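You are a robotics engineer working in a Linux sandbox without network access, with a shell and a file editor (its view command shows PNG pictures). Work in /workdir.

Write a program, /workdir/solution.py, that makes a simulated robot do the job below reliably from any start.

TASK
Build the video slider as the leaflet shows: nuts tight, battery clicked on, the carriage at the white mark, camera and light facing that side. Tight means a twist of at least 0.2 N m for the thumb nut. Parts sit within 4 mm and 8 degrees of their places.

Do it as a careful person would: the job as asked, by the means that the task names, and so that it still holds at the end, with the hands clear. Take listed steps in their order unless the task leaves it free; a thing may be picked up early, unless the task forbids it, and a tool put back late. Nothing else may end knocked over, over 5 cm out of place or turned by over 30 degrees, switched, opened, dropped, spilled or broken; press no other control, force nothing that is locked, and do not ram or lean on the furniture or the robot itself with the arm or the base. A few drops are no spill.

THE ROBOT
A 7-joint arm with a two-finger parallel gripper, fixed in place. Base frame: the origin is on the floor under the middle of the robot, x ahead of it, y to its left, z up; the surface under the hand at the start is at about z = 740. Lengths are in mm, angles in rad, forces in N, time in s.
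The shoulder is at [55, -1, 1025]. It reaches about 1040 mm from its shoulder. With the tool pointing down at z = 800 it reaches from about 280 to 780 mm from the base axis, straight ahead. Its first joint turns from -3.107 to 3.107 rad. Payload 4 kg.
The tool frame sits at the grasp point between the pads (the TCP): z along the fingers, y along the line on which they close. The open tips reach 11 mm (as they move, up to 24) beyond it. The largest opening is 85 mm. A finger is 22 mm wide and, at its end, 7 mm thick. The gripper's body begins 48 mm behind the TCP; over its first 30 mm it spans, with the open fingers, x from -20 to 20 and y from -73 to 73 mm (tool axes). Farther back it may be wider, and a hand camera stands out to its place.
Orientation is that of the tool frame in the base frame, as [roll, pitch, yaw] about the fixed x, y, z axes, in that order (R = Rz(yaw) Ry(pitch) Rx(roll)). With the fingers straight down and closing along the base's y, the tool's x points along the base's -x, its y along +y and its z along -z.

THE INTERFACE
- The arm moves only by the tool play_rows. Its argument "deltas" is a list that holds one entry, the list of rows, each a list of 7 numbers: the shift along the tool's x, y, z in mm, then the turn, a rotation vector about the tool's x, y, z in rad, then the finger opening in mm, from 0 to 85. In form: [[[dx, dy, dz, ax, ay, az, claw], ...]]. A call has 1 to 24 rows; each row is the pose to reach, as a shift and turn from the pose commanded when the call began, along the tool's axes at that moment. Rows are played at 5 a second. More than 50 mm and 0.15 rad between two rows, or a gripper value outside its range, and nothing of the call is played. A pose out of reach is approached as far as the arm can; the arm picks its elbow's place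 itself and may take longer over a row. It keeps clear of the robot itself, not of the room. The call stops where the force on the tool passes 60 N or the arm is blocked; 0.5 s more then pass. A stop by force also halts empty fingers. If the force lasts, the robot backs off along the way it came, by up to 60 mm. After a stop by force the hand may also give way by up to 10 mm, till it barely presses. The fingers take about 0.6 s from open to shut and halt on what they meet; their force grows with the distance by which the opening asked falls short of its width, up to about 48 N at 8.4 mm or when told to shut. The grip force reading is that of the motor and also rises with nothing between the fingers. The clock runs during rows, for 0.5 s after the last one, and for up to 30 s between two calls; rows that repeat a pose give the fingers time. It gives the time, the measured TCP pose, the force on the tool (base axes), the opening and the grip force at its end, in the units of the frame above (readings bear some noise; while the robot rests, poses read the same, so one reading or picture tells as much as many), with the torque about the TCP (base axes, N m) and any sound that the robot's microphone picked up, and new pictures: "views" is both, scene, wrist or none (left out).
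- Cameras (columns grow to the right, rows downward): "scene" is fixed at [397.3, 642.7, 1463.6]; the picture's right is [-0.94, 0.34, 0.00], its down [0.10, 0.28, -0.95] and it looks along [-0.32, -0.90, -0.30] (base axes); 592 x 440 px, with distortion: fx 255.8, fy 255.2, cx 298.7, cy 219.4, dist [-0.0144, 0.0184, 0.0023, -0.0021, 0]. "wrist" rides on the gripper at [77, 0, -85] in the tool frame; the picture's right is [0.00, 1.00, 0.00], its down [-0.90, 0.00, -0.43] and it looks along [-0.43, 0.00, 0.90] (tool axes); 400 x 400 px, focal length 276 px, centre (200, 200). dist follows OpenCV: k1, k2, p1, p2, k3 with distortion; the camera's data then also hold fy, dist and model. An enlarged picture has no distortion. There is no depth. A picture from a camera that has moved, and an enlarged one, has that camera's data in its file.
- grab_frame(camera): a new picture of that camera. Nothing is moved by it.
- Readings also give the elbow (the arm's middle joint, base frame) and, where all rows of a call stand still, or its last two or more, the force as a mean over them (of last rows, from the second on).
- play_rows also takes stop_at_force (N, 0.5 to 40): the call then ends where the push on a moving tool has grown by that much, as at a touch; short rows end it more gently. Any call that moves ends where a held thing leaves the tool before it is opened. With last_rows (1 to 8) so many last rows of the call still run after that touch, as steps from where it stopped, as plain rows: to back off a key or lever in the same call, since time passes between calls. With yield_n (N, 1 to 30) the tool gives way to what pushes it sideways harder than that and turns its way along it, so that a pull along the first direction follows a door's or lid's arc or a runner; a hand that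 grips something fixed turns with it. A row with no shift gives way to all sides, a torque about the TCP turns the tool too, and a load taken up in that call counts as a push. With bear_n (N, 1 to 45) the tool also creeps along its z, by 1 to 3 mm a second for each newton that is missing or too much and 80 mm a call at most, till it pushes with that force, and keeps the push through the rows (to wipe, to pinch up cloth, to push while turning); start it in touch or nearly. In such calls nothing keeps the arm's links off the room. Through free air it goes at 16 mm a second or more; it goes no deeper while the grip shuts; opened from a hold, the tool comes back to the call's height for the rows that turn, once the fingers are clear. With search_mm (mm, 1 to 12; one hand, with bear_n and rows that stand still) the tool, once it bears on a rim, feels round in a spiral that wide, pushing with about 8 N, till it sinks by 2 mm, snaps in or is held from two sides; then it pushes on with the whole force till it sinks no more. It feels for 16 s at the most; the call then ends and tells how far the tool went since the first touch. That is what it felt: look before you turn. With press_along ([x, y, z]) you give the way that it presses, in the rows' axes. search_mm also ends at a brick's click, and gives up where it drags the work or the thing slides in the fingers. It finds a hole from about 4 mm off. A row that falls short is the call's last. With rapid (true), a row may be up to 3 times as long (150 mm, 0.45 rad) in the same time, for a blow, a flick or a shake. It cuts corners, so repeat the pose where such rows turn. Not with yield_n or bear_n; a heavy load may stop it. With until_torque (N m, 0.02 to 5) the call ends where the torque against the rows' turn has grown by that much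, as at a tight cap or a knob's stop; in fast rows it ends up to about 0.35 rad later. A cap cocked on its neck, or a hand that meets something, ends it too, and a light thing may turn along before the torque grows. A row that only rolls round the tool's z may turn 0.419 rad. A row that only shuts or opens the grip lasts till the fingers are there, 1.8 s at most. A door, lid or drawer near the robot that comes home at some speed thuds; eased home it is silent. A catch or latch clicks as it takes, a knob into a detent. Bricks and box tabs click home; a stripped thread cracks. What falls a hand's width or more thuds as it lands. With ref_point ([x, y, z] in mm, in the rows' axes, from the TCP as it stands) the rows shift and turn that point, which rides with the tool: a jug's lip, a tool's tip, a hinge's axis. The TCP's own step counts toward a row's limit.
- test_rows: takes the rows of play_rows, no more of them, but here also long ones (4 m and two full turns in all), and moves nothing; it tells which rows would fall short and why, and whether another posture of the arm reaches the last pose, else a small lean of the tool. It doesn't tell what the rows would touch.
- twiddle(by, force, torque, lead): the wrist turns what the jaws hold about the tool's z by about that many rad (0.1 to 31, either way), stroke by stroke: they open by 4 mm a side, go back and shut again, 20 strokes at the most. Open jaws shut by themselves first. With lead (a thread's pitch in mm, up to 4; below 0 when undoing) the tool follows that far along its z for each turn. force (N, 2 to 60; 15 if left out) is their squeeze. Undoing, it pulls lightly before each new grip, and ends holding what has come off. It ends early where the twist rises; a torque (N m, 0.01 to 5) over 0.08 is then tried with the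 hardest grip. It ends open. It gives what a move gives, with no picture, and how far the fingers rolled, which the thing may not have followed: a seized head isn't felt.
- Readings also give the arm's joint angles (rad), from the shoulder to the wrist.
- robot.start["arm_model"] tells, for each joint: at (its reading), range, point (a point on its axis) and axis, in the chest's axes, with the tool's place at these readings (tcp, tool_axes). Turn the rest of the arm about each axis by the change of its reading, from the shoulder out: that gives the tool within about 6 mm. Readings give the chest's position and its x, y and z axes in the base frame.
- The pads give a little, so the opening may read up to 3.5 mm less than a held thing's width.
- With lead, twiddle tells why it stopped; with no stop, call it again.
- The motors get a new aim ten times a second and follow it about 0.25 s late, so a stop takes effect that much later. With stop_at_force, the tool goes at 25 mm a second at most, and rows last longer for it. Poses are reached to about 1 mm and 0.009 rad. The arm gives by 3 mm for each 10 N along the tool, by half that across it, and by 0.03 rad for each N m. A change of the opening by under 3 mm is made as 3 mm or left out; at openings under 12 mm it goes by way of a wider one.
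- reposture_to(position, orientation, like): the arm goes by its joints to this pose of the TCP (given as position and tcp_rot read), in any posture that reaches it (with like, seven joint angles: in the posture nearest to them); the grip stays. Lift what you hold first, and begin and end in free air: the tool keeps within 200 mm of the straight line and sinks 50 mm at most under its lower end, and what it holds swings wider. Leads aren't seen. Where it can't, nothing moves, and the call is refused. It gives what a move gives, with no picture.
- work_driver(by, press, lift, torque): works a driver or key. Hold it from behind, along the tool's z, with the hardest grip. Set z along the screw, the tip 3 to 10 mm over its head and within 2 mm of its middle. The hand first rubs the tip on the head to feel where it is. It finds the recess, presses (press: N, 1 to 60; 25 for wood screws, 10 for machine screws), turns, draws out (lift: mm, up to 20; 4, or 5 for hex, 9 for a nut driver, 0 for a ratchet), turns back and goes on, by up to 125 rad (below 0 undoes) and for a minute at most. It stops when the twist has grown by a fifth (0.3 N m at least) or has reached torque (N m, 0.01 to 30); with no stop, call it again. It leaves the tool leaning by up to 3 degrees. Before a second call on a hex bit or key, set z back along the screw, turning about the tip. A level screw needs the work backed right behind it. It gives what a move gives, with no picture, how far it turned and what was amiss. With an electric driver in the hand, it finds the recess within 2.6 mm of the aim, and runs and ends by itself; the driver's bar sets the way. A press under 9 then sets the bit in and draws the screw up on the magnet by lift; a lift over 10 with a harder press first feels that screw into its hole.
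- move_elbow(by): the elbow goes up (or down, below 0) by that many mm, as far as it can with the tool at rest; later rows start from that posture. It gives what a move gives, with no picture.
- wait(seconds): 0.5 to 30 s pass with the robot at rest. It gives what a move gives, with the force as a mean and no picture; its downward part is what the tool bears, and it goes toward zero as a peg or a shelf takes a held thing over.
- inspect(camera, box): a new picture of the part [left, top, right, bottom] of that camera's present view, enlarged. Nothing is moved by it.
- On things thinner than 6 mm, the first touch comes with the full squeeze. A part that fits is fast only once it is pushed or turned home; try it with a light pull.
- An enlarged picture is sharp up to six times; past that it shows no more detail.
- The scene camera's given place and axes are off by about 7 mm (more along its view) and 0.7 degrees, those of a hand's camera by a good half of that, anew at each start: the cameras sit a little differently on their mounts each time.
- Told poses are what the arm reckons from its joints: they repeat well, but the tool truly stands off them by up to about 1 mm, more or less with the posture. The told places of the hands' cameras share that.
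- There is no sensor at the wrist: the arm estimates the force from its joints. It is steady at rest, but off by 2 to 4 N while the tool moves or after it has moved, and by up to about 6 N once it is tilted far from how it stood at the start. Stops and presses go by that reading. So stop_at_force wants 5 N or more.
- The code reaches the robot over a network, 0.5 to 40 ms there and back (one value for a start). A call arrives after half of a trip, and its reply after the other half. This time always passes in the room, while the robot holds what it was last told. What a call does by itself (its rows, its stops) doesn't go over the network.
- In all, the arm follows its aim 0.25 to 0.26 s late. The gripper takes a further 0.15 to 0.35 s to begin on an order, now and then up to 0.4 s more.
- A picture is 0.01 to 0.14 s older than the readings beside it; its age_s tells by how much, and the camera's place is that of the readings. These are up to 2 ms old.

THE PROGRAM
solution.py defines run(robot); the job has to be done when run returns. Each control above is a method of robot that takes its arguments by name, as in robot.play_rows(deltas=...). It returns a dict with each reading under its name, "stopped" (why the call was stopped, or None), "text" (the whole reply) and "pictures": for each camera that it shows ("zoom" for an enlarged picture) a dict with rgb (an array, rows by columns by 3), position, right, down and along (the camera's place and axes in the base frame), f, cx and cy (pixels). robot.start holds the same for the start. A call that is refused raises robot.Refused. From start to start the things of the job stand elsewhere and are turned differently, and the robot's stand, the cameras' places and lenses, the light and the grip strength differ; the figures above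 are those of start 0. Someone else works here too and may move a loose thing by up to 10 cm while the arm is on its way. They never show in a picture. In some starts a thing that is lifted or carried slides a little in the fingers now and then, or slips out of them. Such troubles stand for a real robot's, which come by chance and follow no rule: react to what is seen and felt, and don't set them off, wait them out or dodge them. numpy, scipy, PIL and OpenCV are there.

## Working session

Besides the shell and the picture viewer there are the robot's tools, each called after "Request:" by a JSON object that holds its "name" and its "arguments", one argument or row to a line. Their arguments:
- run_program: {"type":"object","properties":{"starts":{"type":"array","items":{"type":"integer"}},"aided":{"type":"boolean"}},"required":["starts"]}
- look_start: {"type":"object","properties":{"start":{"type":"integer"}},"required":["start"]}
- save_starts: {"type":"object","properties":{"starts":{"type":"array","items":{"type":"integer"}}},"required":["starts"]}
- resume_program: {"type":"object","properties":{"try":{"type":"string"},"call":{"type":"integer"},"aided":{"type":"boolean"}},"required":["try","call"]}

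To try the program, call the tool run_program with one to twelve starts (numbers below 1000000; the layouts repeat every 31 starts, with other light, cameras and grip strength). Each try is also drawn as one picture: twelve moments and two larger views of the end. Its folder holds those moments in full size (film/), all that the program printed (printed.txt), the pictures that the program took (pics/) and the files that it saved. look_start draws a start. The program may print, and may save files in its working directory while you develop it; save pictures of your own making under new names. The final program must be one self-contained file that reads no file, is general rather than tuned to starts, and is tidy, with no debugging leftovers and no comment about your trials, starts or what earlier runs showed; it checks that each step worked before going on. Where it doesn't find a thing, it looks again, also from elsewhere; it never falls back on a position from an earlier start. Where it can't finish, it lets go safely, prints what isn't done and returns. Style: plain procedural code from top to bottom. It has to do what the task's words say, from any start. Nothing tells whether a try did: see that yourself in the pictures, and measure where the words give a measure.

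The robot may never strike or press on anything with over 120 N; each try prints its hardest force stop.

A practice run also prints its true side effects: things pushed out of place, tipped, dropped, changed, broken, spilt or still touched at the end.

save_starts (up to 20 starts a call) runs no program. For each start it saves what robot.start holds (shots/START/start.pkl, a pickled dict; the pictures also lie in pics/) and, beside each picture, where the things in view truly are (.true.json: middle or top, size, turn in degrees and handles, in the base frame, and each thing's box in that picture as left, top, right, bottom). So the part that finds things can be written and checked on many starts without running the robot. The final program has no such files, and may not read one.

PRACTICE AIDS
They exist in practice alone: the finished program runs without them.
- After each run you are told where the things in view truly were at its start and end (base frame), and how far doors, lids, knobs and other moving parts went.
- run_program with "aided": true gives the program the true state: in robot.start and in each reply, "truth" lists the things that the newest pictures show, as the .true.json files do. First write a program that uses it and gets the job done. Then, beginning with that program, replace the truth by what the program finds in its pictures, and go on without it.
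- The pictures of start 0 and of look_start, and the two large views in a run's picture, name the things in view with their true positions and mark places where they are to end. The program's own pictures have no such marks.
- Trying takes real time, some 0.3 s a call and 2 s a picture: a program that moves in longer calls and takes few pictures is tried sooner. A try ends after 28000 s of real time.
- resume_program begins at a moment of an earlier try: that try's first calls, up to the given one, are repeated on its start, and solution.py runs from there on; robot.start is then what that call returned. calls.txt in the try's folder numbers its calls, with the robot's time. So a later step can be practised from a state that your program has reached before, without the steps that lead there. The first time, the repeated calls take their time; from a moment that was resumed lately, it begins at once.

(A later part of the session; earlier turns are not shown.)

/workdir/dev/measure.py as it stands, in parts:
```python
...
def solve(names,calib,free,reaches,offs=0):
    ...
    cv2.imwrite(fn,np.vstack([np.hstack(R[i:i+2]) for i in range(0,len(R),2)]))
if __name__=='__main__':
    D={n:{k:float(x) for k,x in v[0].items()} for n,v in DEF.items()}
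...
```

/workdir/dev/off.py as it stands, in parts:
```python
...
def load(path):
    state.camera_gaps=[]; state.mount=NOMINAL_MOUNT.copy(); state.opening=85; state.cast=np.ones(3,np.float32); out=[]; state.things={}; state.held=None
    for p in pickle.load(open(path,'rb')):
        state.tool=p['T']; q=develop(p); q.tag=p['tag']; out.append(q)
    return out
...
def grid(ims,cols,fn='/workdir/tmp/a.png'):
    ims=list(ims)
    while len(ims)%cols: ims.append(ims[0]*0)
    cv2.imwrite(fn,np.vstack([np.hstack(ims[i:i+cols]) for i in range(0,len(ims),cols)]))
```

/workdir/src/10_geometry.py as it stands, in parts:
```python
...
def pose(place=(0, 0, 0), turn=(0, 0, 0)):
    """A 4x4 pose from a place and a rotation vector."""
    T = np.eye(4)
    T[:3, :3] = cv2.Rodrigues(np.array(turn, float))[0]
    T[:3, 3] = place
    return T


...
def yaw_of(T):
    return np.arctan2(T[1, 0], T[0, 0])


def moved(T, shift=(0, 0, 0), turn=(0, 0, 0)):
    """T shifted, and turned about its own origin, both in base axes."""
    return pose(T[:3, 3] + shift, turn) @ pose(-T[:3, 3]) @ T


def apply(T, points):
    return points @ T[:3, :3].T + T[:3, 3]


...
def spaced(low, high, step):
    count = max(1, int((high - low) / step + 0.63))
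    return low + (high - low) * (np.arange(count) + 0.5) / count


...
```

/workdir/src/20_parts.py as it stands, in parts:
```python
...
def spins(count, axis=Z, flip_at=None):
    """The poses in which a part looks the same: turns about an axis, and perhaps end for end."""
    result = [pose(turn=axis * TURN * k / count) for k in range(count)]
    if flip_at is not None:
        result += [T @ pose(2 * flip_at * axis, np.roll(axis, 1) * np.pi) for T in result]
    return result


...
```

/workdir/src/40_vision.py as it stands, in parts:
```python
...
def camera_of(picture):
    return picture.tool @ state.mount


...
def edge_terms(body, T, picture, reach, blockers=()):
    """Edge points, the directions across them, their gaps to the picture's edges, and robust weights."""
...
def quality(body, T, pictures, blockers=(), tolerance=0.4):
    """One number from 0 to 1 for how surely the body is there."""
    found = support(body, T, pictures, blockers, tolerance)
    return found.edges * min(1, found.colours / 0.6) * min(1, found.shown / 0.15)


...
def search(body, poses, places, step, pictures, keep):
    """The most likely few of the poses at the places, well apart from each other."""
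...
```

```bash
cd /workdir && cat dev/xlib.py dev/off.py dev/mont.py; echo ------; sed -n '/^def run/,$p' solution.py
```

```text
import numpy as np, cv2, time, pickle
from scipy.spatial.transform import Rotation as Rot
from types import SimpleNamespace
S=SimpleNamespace()
def pose(R,p):
    T=np.eye(4);T[:3,:3]=R;T[:3,3]=p;return T
def rz(a): return Rot.from_rotvec([0,0,a]).as_matrix()
def ry(a): return Rot.from_rotvec([0,a,0]).as_matrix()
def rx(a): return Rot.from_rotvec([a,0,0]).as_matrix()
def down(yaw,lean=0): # tool x toward yaw; lean>0 : fingers point toward +x side
    return rz(yaw)@rx(np.pi)@ry(lean)
def note(r):
    S.r=r; S.T=pose(Rot.from_euler('xyz',r['tcp_rot']).as_matrix(),r['position']); S.q=np.array(r['joint angles'])
def init(robot):
    S.robot=robot; note(robot.start); S.cmd=S.T.copy(); S.claw=85; S.pics=[]
def brief(r): return {k:v for k,v in r.items() if k not in('text','pictures','truth','elbow','chest position','chest axes','arm_model')}
def go(T,claw=None,step=40,turn=0.14,hold=0,**kw):
    if claw is not None: S.claw=claw
    D=np.linalg.inv(S.cmd)@T; w=Rot.from_matrix(D[:3,:3]).as_rotvec()
    n=int(max(1,np.ceil(np.linalg.norm(D[:3,3])/step),np.ceil(np.linalg.norm(w)/turn)))
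    P=[S.cmd@pose(Rot.from_rotvec(w*k/n).as_matrix(),D[:3,3]*k/n) for k in range(1,n+1)]
    P+=[P[-1]]*hold
    while P:
        c,P=P[:24],P[24:]
        rows=[]
        for X in c:
            D=np.linalg.inv(S.cmd)@X
            rows.append([float(v) for v in (*D[:3,3],*Rot.from_matrix(D[:3,:3]).as_rotvec(),S.claw)])
        r=S.robot.play_rows(deltas=[rows],**kw); note(r); S.cmd=c[-1]
        if r['stopped']: print('STOP',r['text']); S.cmd=S.T.copy(); break
    e=np.linalg.inv(T)@S.T
    print('go t',r['time'],T[:3,3].round(1),'err',(S.T[:3,3]-T[:3,3]).round(2),Rot.from_matrix(e[:3,:3]).as_rotvec().round(4),'F',r['wrist_force'],'op',r['opening'],'q',S.q)
    return r
def shot(box=None,tag=''):
    if box is None: p=S.robot.grab_frame(camera='wrist')['pictures']['wrist']
    else: p=S.robot.inspect(camera='wrist',box=[int(v) for v in box])['pictures']['zoom']
    p['T']=S.T.copy(); p['tag']=tag; p['q']=S.q; S.pics.append(p); return p
def proj(p,X):
    d=np.asarray(X)-p['position']; z=d@p['along']
    return np.stack([p['cx']+p['f']*(d@p['right'])/z,p['cy']+p['f']*(d@p['down'])/z],-1)
CAM=np.array([77,0,-85.]); AL=np.array([-0.43,0,0.903])
def view(target,yaw,lean,dist):
    R=down(yaw,lean); return pose(R,np.array(target)-R@(CAM+AL*dist))
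def save(): pickle.dump(S.pics,open('pics.pkl','wb'))
def wrap(a): return (a+np.pi)%(2*np.pi)-np.pi
def split(T):
    R=T[:3,:3]; z=R[:,2]; ax=np.cross([0,0,-1],z); s=np.linalg.norm(ax)
    tilt=ax/max(s,1e-9)*np.arctan2(s,-z[2]); R0=Rot.from_rotvec(-tilt).as_matrix()@R
    w=T[:3,3]-310*z; az=np.arctan2(w[1],w[0]-60)
    return tilt,np.arctan2(R0[1,0],R0[0,0]),az
def play(P,claw=None,**kw):
    if claw is not None: S.claw=claw
    T=P[-1]
    while P:
        c,P=P[:24],P[24:]
        rows=[]
        for X in c:
            D=np.linalg.inv(S.cmd)@X
            rows.append([float(v) for v in (*D[:3,3],*Rot.from_matrix(D[:3,:3]).as_rotvec(),S.claw)])
        r=S.robot.play_rows(deltas=[rows],**kw); note(r); S.cmd=c[-1]
        if r['stopped']: print('STOP',r['text']); S.cmd=S.T.copy(); break
    e=np.linalg.inv(T)@S.T
    print('go t',r['time'],T[:3,3].round(1),'err',(S.T[:3,3]-T[:3,3]).round(2),Rot.from_matrix(e[:3,:3]).as_rotvec().round(4),'F',r['wrist_force'],'op',r['opening'],'q',S.q)
    return r
def fly(T,claw=None,hold=2):
    t0,y0,a0=split(S.cmd); t1,y1,a1=split(T)
    y0=a0+S.q[6]+wrap(y0-a0-S.q[6]); y1=a1+wrap(y1-a1)
    n=int(max(1,np.ceil(np.linalg.norm(T[:3,3]-S.cmd[:3,3])/40),np.ceil((abs(y1-y0)+np.linalg.norm(t1-t0))/0.14)))
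    P=[pose(Rot.from_rotvec(t0+(t1-t0)*k/n).as_matrix()@down(y0+(y1-y0)*k/n),S.cmd[:3,3]+(T[:3,3]-S.cmd[:3,3])*k/n) for k in range(1,n+1)]
    return play(P+[P[-1]]*hold,claw)
def zoomat(X,rad,tag=''):
    R=S.T[:3,:3]; d=R.T@(np.array(X)-S.T[:3,3])-CAM; z=d@AL
    u=200+275.5*d[1]/z; v=200+275.5*(d@[-0.903,0,-0.43])/z; h=min(max(34,275.5*rad/z),200)
    u=np.clip(u,h,400-h); v=np.clip(v,h,400-h); h=int(h); u=int(u); v=int(v)
    return shot([u-h,v-h,u+h,v+h],tag)
import pickle,json,glob,time,sys
for f in sorted(glob.glob('/workdir/src/*.py')): exec(compile(open(f).read(),f,'exec'))
np.set_printoptions(suppress=True,precision=2,linewidth=200)
TRUE={'slider base':'base','rod saddle':'saddle','slider rod':'rod','rod clamp':'clamp','carriage':'carriage','bubble level':'level','camera riser':'riser','mini camera':'camera','accessory post':'post','memory drive':'drive','microphone':'microphone','windscreen':'windscreen','cube light':'light'}
def load(path):
    state.camera_gaps=[]; state.mount=NOMINAL_MOUNT.copy(); state.opening=85; state.cast=np.ones(3,np.float32); out=[]; state.things={}; state.held=None
    for p in pickle.load(open(path,'rb')):
        state.tool=p['T']; q=develop(p); q.tag=p['tag']; out.append(q)
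    return out
def overlay(pic,items,scale=1,blockers=()):
    im=cv2.resize(pic.rgb.astype(np.uint8)[...,::-1].copy(),None,fx=scale,fy=scale,interpolation=cv2.INTER_CUBIC)
    for body,T in items:
        P=visible_edges(body,T,pic,blockers)[0]
        if len(P):
            for u in project(pic,P): cv2.circle(im,tuple(int(((v+.5)*scale-.5)*16) for v in u),9,(0,255,0),-1,cv2.LINE_AA,4)
    return im
def grid(ims,cols,fn='/workdir/tmp/a.png'):
    ims=list(ims)
    while len(ims)%cols: ims.append(ims[0]*0)
    cv2.imwrite(fn,np.vstack([np.hstack(ims[i:i+cols]) for i in range(0,len(ims),cols)]))
import sys,cv2,numpy as np,glob
# usage: mont.py run cols scale idx...   (idx like 3 or 3-9; picture numbers)
a=sys.argv[1].split(':'); run=glob.glob(f'runs/{int(a[0]):03d}_'+('start'+a[1] if a[1:] else '*'))[0]; cols=int(sys.argv[2]); sc=float(sys.argv[3])
fs=sorted(glob.glob(run+'/pics/*.png'),key=lambda f:int(f.split('/')[-1].split('_')[0])); idx=[]
for a in sys.argv[4:]:
    a=a.split('-'); idx+=list(range(int(a[0]),int(a[-1])+1))
ims=[]
for f in fs:
    n=int(f.split('/')[-1].split('_')[0])
    if n in idx or not idx:
        im=cv2.resize(cv2.imread(f),(int(400*sc),int(400*sc)),interpolation=cv2.INTER_AREA if sc<1 else cv2.INTER_CUBIC); cv2.putText(im,str(n),(2,12),0,0.45,(0,255,255),1); ims.append(im)
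while len(ims)%cols: ims.append(ims[0]*0)
cv2.imwrite('tmp/a.png',np.vstack([np.hstack(ims[i:i+cols]) for i in range(0,len(ims),cols)]))
------
def run(robot):
    global print
    print=lambda *a:None
    init(robot)
    tr=robot.start['truth']; c=[t for t in tr if t['name']=='carriage'][0]['centre']; c=np.array(c)
    a0=np.arctan2(c[1],c[0]-60); sg=np.sign(S.q[6])
    def look(X,az,psi,dist,out,lean=0.0):
        R=Rot.from_rotvec(-out*np.array([-np.sin(az),np.cos(az),0])).as_matrix()@down(az+psi,lean)
        return pose(R,np.array(X)-R@(CAM+np.array([-0.2,0,0.98])*dist))
    fly(look(c,a0,sg*2.3,400,0)); shot(tag='first')
    for psi,dist,out,lean in ((2.3,300,0,0),(1.4,280,0.3,0.2),(0.5,380,0,-0.25),(-0.4,280,0,0.5),(-1.3,300,-0.25,0),(-2.2,280,0.25,0.2)):
        fly(look(c,a0,sg*psi,dist,out,lean)); zoomat(c,112,'cal')
    for k,az in enumerate(a0+np.linspace(-1.2,1.2,17)):
        r=(740,470)[k%2]; X=np.array([60+r*np.cos(az),r*np.sin(az),740])
        fly(look(X,az,-sg*np.pi/2,420,(0.25,0)[k%2],0.15),hold=1)
        shot(tag='wide'); shot([0,0,240,240],'tile'); shot([160,0,400,240],'tile')
    save()
```

View /workdir/start0/pics/000_scene.png

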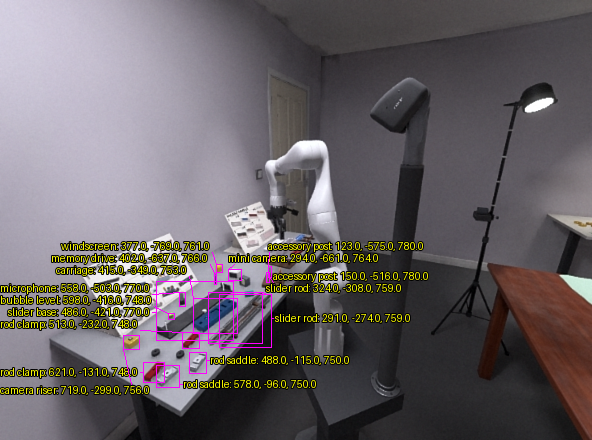

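View /workdir/start0/pics/000_wrist.png

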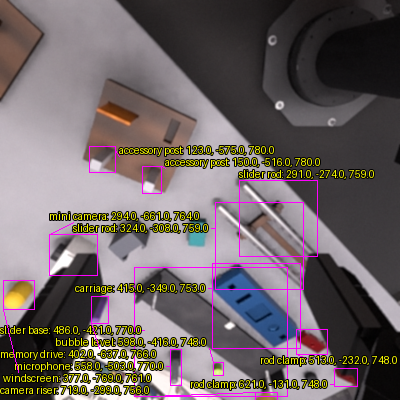

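```bash
cd /workdir && ls runs/007_start0 runs/007_start0/pics | head -30; ls shots/0 shots/0/pics; cat shots/0/pics/*wrist.true.json | head -c 3000; ls runs/002_start4/pics | head -40; ls tmp pics
```

```text
runs/007_start0:
calls.txt
film
film.png
pics
pics.pkl
printed.txt
solution.py

runs/007_start0/pics:
000_scene.json
000_scene.png
000_wrist.json
000_wrist.png
002_wrist.json
002_wrist.png
004_zoom.json
004_zoom.png
007_zoom.json
007_zoom.png
009_zoom.json
009_zoom.png
012_zoom.json
012_zoom.png
014_zoom.json
014_zoom.png
017_zoom.json
017_zoom.png
019_wrist.json
019_wrist.png
shots/0:
pics
start.pkl

shots/0/pics:
000_scene.json
000_scene.png
000_scene.true.json
000_wrist.json
000_wrist.png
000_wrist.true.json
{"time_s": 0.0, "things": [{"name": "slider base", "centre": [486.0, -421.0, 770.0], "size": [356.0, 80.0, 60.0], "yaw": -137.0, "tilt": 0, "foot_top_z": [740.0, 800.0], "box": [134, 267, 287, 396]}, {"name": "rod saddle", "centre": [578.0, -96.0, 750.0], "size": [24.0, 59.0, 20.0], "yaw": -48.0, "tilt": 0, "foot_top_z": [740.0, 760.0]}, {"name": "slider rod", "centre": [291.0, -274.0, 759.0], "size": [342.0, 15.0, 15.0], "yaw": -135.0, "tilt": 0, "foot_top_z": [752.0, 767.0], "box": [239, 180, 317, 256]}, {"name": "rod clamp", "centre": [513.0, -232.0, 748.0], "size": [24.0, 59.0, 16.0], "yaw": -38.0, "tilt": 0, "foot_top_z": [740.0, 756.0], "box": [296, 329, 327, 354]}, {"name": "rod saddle", "centre": [488.0, -115.0, 750.0], "size": [24.0, 59.0, 20.0], "yaw": 146.0, "tilt": 0, "foot_top_z": [740.0, 760.0]}, {"name": "slider rod", "centre": [324.0, -308.0, 759.0], "size": [342.0, 15.0, 15.0], "yaw": -135.0, "tilt": 0, "foot_top_z": [752.0, 767.0], "box": [215, 202, 303, 289]}, {"name": "rod clamp", "centre": [621.0, -131.0, 748.0], "size": [24.0, 59.0, 16.0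], "yaw": 147.0, "tilt": 0, "foot_top_z": [740.0, 756.0], "box": [334, 368, 357, 386]}, {"name": "carriage", "centre": [415.0, -349.0, 753.0], "size": [190.0, 59.0, 26.0], "yaw": -140.0, "tilt": 0, "foot_top_z": [740.0, 766.0], "box": [212, 263, 300, 348]}, {"name": "bubble level", "centre": [598.0, -416.0, 748.0], "size": [20.0, 20.0, 16.0], "yaw": 23.0, "tilt": 0, "foot_top_z": [740.0, 756.0], "box": [213, 362, 223, 375]}, {"name": "camera riser", "centre": [719.0, -299.0, 756.0], "size": [36.0, 36.0, 32.0], "yaw": -44.0, "tilt": 0, "foot_top_z": [740.0, 772.0], "box": [255, 392, 277, 400]}, {"name": "mini camera", "centre": [294.0, -661.0, 764.0], "size": [58.0, 49.0, 48.0], "yaw": -38.0, "tilt": 0, "foot_top_z": [740.0, 788.0], "box": [49, 234, 97, 275]}, {"name": "accessory post", "centre": [150.0, -516.0, 780.0], "size": [12.0, 12.0, 70.0], "yaw": -115.0, "tilt": 0, "foot_top_z": [745.0, 815.0], "box": [142, 166, 161, 193]}, {"name": "accessory post", "centre": [123.0, -575.0, 780.0], "size": [12.0, 12.0, 70.0], "yaw": -115.0, "tilt": 0, "foot_top_z": [745.0, 815.0], "box": [89, 146, 115, 172]}, {"name": "memory drive", "centre": [402.0, -637.0, 766.0], "size": [10.0, 30.0, 52.0], "yaw": 178.0, "tilt": 0, "foot_top_z": [740.0, 792.0], "box": [91, 296, 108, 323]}, {"name": "microphone", "centre": [558.0, -503.0, 770.0], "size": [22.0, 22.0, 60.0], "yaw": 178.0, "tilt": 0, "foot_top_z": [740.0, 800.0], "box": [170, 349, 181, 385]}, {"name": "windscreen", "centre": [377.0, -769.0, 761.0], "size": [32.0, 31.0, 43.0], "yaw": -9.0, "tilt": 0, "foot_top_z": [740.0, 783.0], "box": [3, 280, 34, 309]}]}000_scene.json
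000_scene.png
000_wrist.json
000_wrist.png
001_zoom.json
001_zoom.png
002_zoom.json
002_zoom.png
003_zoom.json
003_zoom.png
004_zoom.json
004_zoom.png
005_zoom.json
005_zoom.png
006_zoom.json
006_zoom.png
007_zoom.json
007_zoom.png
008_zoom.json
008_zoom.png
009_zoom.json
009_zoom.png
010_wrist.json
010_wrist.png
pics:

tmp:
a.png
b.png
c.png
m.py
meas.pkl
meas2.pkl
scene.png
wrist.png
```

```bash
cd /workdir && cat runs/007_start0/printed.txt | head -30; python3 dev/mont.py 7:0 6 0.75 2-60; ls runs/002_start4/pics/*.png runs/003_start4/pics/*.png | wc -l
```

```text
27
```

View /workdir/tmp/a.png

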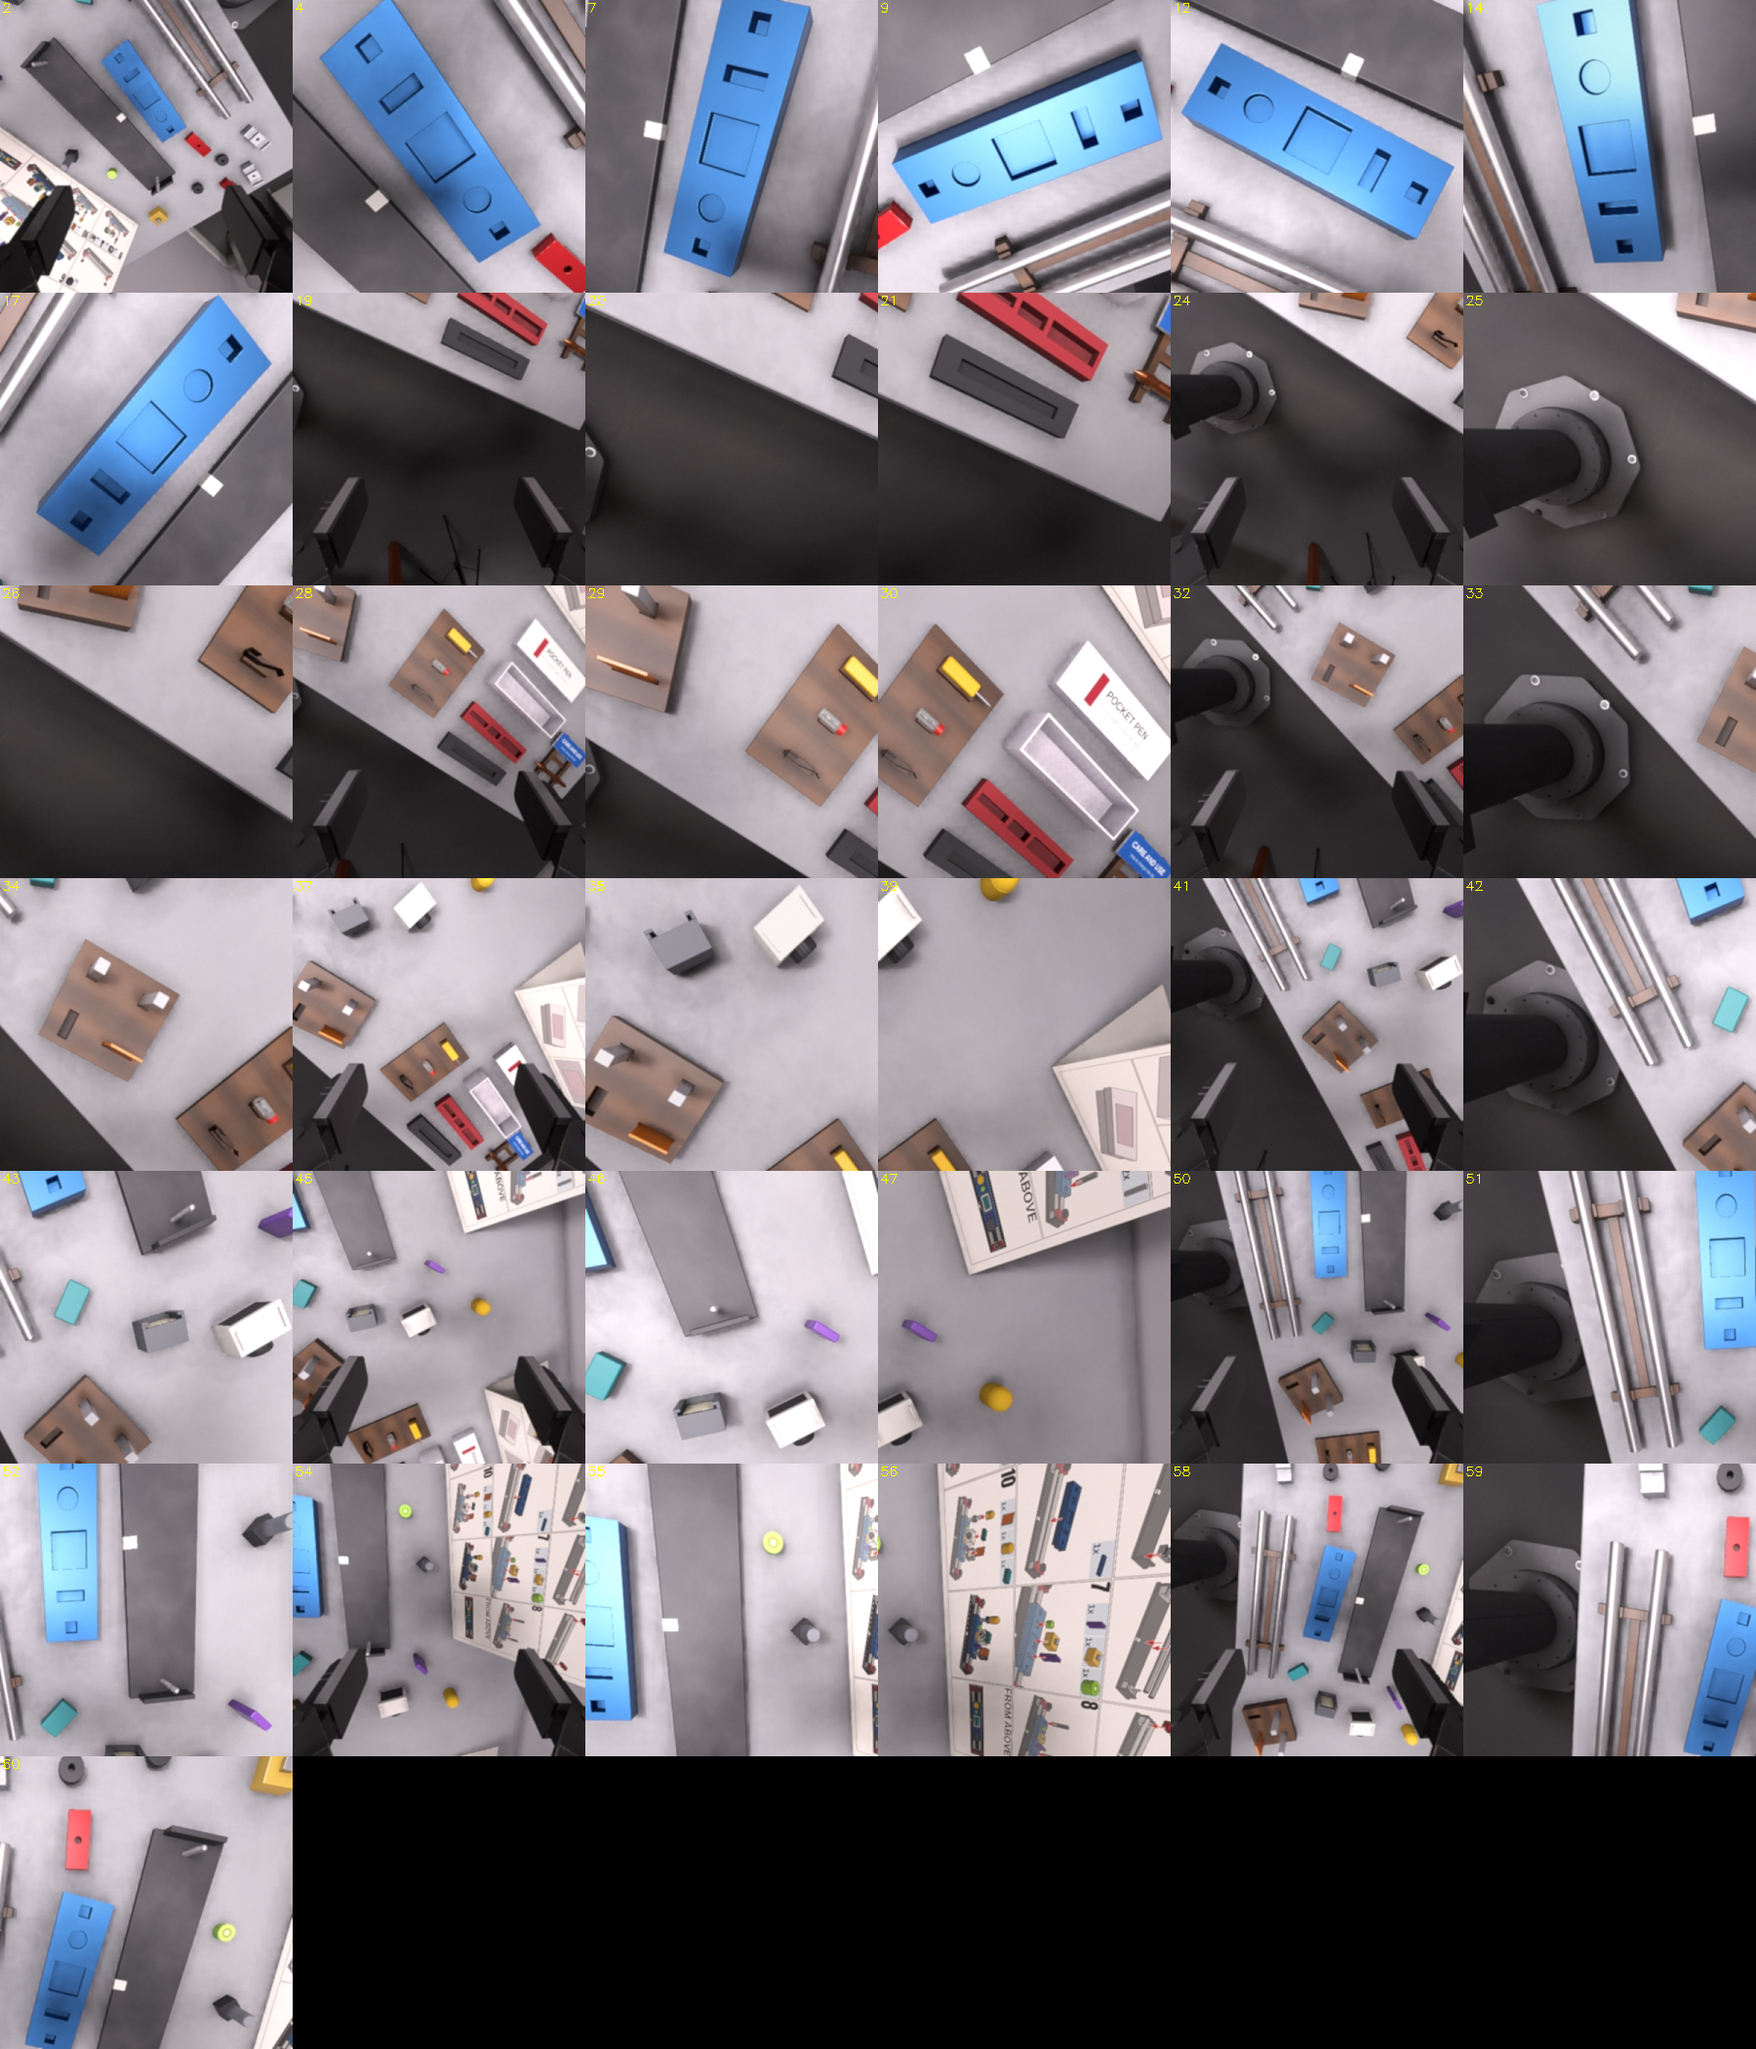

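```bash
cd /workdir && python3 - <<'E'
import json,glob,collections
z=collections.defaultdict(set)
for s in range(20):
    for f in glob.glob(f'shots/{s}/pics/*.true.json'):
        for t in json.load(open(f))['things']:
            z[t['name']].add((tuple(t['foot_top_z']),t['tilt'],tuple(t['size'])))
for k,v in z.items(): print(k,v)
E
cat > dev/t1.py <<'E'
exec(open('/workdir/dev/off.py').read())
def truth(s):
    out={}
    for f in glob.glob(f'/workdir/shots/{s}/pics/*.true.json'):
        for t in json.load(open(f))['things']: out[(t['name'],tuple(t['centre']))]=t
    return list(out.values())
def calibrate(body,T,pictures):
    play=np.array([20,20,0.7,0.002,0.002,0.3, 4,4,4,0.01,0.01,0.01])
    stiffness=np.diag(1/play**2); change=np.zeros(12); about=pose(apply(T,body.middle)); start=inv(about)@T
    for reach in (8,6,4,3,2,1.5,1,0.7,0.7):
        normal,pull=stiffness.copy(),-stiffness@change
        for picture in pictures:
            points,across,gap,weight=edge_terms(body,T,picture,reach)
            camera=camera_of(picture)
            slopes=np.hstack([across,np.cross(points-about[:3,3]-change[:3],across),-across@camera[:3,:3],-np.cross(points-camera[:3,3],across)@camera[:3,:3]])
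            normal+=slopes.T@(slopes*weight[:,None]); pull+=slopes.T@(weight*gap)
        change+=np.linalg.solve(normal,pull)
        T=about@pose(change[:3],change[3:6])@start; state.mount=NOMINAL_MOUNT@pose(change[6:9],change[9:])
    return T,change
if __name__=='__main__':
  for s in (0,1,3,7,8,9,11,13,15,18):
    P=load(f'/workdir/runs/007_start{s}/pics.pkl'); t=[t for t in truth(s) if t['name']=='carriage'][0]
    body=KINDS['carriage'].body; t0=time.time()
    g=np.arange(-240,241,8.); places=np.array([[t['centre'][0]+a+33,t['centre'][1]+b-21,BENCH] for a in g for b in g])
    c=search(body,[pose(turn=Z*a) for a in spaced(0,TURN,0.09)],places,8,P[:1],4)
    r=[]
    for T in c:
      for S in spins(2):
        U=fit(body,T@S,P[:1],(20,20,.01,1e-4,1e-4,.3),reaches=(8,5,3,2)); r.append((quality(body,U,P[:1]),U))
    q,T=max(r,key=lambda e:e[0]); t1=time.time()
    T,ch=calibrate(body,T,P[1:7])
    print(s,np.round([e[0] for e in r],2),T[:3,3]-t['centre'],round(np.degrees(yaw_of(T))-t['yaw'],1),ch[6:9],ch[9:]*1000,'q',round(quality(body,T,P[1:7]),2),round(t1-t0,1),round(time.time()-t1,1))
E
OMP_NUM_THREADS=1 python3 dev/t1.py
```

```text
slider base {((740.0, 800.0), 0, (356.0, 80.0, 60.0))}
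rod saddle {((740.0, 760.0), 0, (24.0, 59.0, 20.0))}
slider rod {((740.0, 755.0), 0, (342.0, 15.0, 15.0)), ((752.0, 767.0), 0, (342.0, 15.0, 15.0)), ((737.0, 758.0), 126, (342.0, 15.0, 15.0))}
rod clamp {((740.0, 756.0), 0, (24.0, 59.0, 16.0))}
carriage {((740.0, 766.0), 0, (190.0, 59.0, 26.0))}
bubble level {((740.0, 756.0), 0, (20.0, 20.0, 16.0))}
camera riser {((740.0, 772.0), 0, (36.0, 36.0, 32.0))}
mini camera {((740.0, 788.0), 0, (58.0, 49.0, 48.0))}
accessory post {((745.0, 815.0), 0, (12.0, 12.0, 70.0))}
memory drive {((740.0, 792.0), 0, (10.0, 30.0, 52.0))}
microphone {((740.0, 800.0), 0, (22.0, 22.0, 60.0))}
windscreen {((740.0, 783.0), 0, (32.0, 31.0, 43.0))}
cube light {((740.0, 784.0), 0, (46.0, 33.0, 44.0))}
0 [0.84 0.75 0.5  0.46 0.26 0.29 0.15 0.15] [  0.31   0.22 -12.89] 0.3 [-2.12 -1.25  4.44] [-5.51  7.77 -8.75] q 0.92 0.4 0.4
1 [0.94 0.81 0.52 0.51 0.49 0.47 0.36 0.35] [  0.31  -5.24 -14.6 ] -0.7 [ 4.5  -1.65  2.65] [ -3.61 -15.88   3.63] q 0.39 0.3 0.4
3 [0.81 0.7  0.51 0.49 0.46 0.45 0.38 0.4 ] [ -0.41   0.34 -12.34] 0.5 [ 2.16  2.54 -5.51] [  0.19  -4.51 -11.98] q 0.97 0.3 0.5
7 [0.77 0.63 0.44 0.45 0.3  0.3  0.38 0.35] [ -1.73  -0.18 -10.62] -0.2 [2.93 0.48 0.78] [ -3.02 -14.57   4.19] q 0.53 0.3 0.5
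8 [0.78 0.69 0.39 0.38 0.37 0.33 0.23 0.22] [  0.22  -0.68 -13.44] -0.4 [ 5.22 -0.69 -5.47] [-6.32 -7.88  2.54] q 0.9 0.3 0.4
9 [0.62 0.55 0.32 0.33 0.37 0.35 0.29 0.3 ] [ -0.65  -0.78 -13.58] 0.3 [ 0.43  3.8  -0.35] [  3.58   6.71 -11.7 ] q 0.77 0.3 0.4
11 [0.79 0.69 0.46 0.48 0.51 0.5  0.12 0.03] [-0.87  1.66 -8.59] 1.0 [-15.51   2.27   1.26] [ 7.94 46.74 -9.02] q 0.53 0.3 0.4
13 [0.78 0.69 0.46 0.44 0.53 0.48 0.4  0.41] [ -6.65   1.3  -10.31] 0.3 [-2.98 -6.42  0.24] [-23.2    4.46   5.77] q 0.34 0.3 0.4
15 [0.9  0.74 0.5  0.49 0.45 0.43 0.2  0.2 ] [  0.08  -1.11 -12.26] -0.1 [ 0.4  -0.51  0.05] [-1.36 -1.44  4.31] q 0.95 0.3 0.4
18 [0.92 0.77 0.49 0.44 0.42 0.44 0.11 0.04] [  0.6    0.88 -13.3 ] -0.5 [-0.6   1.64  4.41] [ 4.39 -3.17  9.14] q 0.93 0.3 0.4
```

```bash
cd /workdir && cat > dev/t1.py <<'E'
exec(open('/workdir/dev/off.py').read())
def truth(s):
    out={}
    for f in glob.glob(f'/workdir/shots/{s}/pics/*.true.json'):
        for t in json.load(open(f))['things']: out[(t['name'],tuple(t['centre']))]=t
    return list(out.values())
def patch(radius,step):
    g=np.arange(-(radius//step),radius//step+1)*step
    p=np.array([[a,b,0] for a in g for b in g],float); return p[norm(p,axis=1)<=radius+step/2]
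def sight(body,T,p):
    c=search(body,[moved(T,turn=Z*a) for a in (-.04,0,.04)],patch(30,3),3,[p],3)
    c=[fit(body,U,[p],(10,10,6,.02,.02,.1),reaches=(4,3,2,1.5,1,.7,.7)) for U in c]
    return max(((quality(body,U,[p]),U) for U in c),key=lambda e:e[0])
def calibrate(body,T,pictures):
    sightings=[(p,*sight(body,T,p)) for p in pictures]
    print(np.round([s[1] for s in sightings],2),end=' ')
    sightings=[(p,inv(camera_of(p))@U) for p,q,U in sightings if q>.6]
    play=np.array([20,20,0.7,0.002,0.002,0.3, 4,4,4,0.01,0.01,0.01])
    stiffness=np.diag(1/play**2); change=np.zeros(12); about=pose(apply(T,body.middle)); start=inv(about)@T
    for _ in range(3):
        normal,pull=stiffness.copy(),-stiffness@change
        for picture,sighting in sightings:
            camera=camera_of(picture)
            seen,across,gap,weight=edge_terms(body,camera@sighting,picture,.7)
            weight=weight*.1
            points=apply(T@inv(camera@sighting),seen)
            slopes=np.hstack([across,np.cross(points-about[:3,3]-change[:3],across),-across@camera[:3,:3],-np.cross(points-camera[:3,3],across)@camera[:3,:3]])
            normal+=slopes.T@(slopes*weight[:,None]); pull+=slopes.T@(weight*(gap+((seen-points)*across).sum(axis=1)))
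        change+=np.linalg.solve(normal,pull)
        T=about@pose(change[:3],change[3:6])@start; state.mount=NOMINAL_MOUNT@pose(change[6:9],change[9:])
    return T,change
def start(s):
    P=load(f'/workdir/runs/007_start{s}/pics.pkl'); t=[t for t in truth(s) if t['name']=='carriage'][0]
    body=KINDS['carriage'].body; t0=time.time()
    g=np.arange(-240,241,8.); places=np.array([[t['centre'][0]+a+33,t['centre'][1]+b-21,BENCH] for a in g for b in g])
    c=search(body,[pose(turn=Z*a) for a in spaced(0,TURN,0.09)],places,8,P[:1],2)
    r=[]
    for T in c:
      for S in spins(2):
        U=fit(body,T@S,P[:1],(20,20,6,.02,.02,.3),reaches=(8,5,3,2)); r.append((quality(body,U,P[:1]),U))
    q,T=max(r,key=lambda e:e[0]); t1=time.time(); T=pose((*T[:2,3],BENCH),Z*yaw_of(T))
    T,ch=calibrate(body,T,P[1:7])
    print(s,np.round([e[0] for e in r],2),T[:3,3]-t['centre']+13*Z,round(np.degrees(yaw_of(T))-t['yaw'],1),ch[6:9],ch[9:]*1000,'q',round(quality(body,T,P[1:7]),2),round(t1-t0,1),round(time.time()-t1,1))
    return P,T
if __name__=='__main__':
  for s in (0,1,3,7,8,9,11,13,15,18): start(s)
E
OMP_NUM_THREADS=1 python3 dev/t1.py
```

```text
[0.86 0.94 0.92 0.95 0.88 0.96] 0 [0.87 0.76 0.5  0.44] [0.32 0.19 0.05] 0.1 [-1.91 -1.07  4.47] [-4.83  6.47 -5.96] q 0.92 0.3 1.0
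[1.   0.96 0.96 0.97 0.93 0.97] 1 [0.94 0.81 0.5  0.51] [-0.13  0.89  0.83] -0.0 [ 4.56  1.09 -0.14] [5.49 4.74 0.16] q 0.96 0.2 1.0
[0.97 0.98 0.77 0.97 0.95 0.96] 3 [0.88 0.76 0.5  0.49] [-0.46  0.31  0.63] -0.3 [ 3.06  2.37 -5.22] [ -0.5  -10.77  -0.33] q 0.96 0.2 1.0
[0.92 0.97 0.96 0.97 0.95 0.98] 7 [0.86 0.71 0.43 0.44] [-0.4  -0.35 -0.23] 0.5 [0.35 1.3  4.18] [-0.83 -4.2  -4.24] q 0.97 0.2 1.0
[0.96 0.98 0.88 0.97 0.93 0.97] 8 [0.88 0.77 0.41 0.4 ] [ 0.11 -0.57  0.15] -0.5 [ 3.35 -0.16 -6.18] [-4.87 -1.77  5.13] q 0.96 0.2 0.9
[0.93 0.93 0.91 0.93 0.95 0.95] 9 [0.64 0.56 0.46 0.45] [ 0.06 -0.09 -0.5 ] -0.4 [-0.1   3.83 -1.45] [2.55 4.99 1.09] q 0.94 0.2 0.9
[0.78 0.95 0.96 0.97 0.98 0.96] 11 [0.88 0.77 0.44 0.47] [-0.5  -0.19  0.38] -0.1 [-3.67 -0.04  7.98] [ 7.07 -2.1  -4.18] q 0.96 0.2 0.9
[0.93 0.97 0.98 0.98 0.97 0.98] 13 [0.91 0.78 0.48 0.46] [ 0.02 -0.19  0.32] 0.5 [0.91 4.15 8.82] [ -2.01 -11.47  -3.19] q 0.97 0.2 0.9
[0.94 0.96 0.95 0.97 0.93 0.98] 15 [0.9  0.78 0.51 0.5 ] [ 0.07 -1.17  0.61] 0.2 [-0.25 -0.27  0.09] [-0.51  1.67  1.14] q 0.94 0.2 0.9
[0.98 0.98 0.96 0.98 0.9  0.96] 18 [0.92 0.77 0.47 0.45] [ 0.62  1.01 -0.27] -0.3 [-0.26  1.58  4.  ] [ 4.13 -3.24  5.37] q 0.94 0.2 0.9
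```

```bash
cd /workdir && cat > tmp/m.py <<'E'
exec(open('/workdir/dev/off.py').read())
ims=[]
for s in (0,1,3,7,8,9,11,13,15,18):
    P=pickle.load(open(f'/workdir/runs/007_start{s}/pics.pkl','rb'))
    ims.append(cv2.resize(np.array(P[0]['rgb'],np.uint8)[...,::-1],(320,320),interpolation=cv2.INTER_AREA))
grid(ims,5)
E
python3 tmp/m.py
```

```text
(no output)
```

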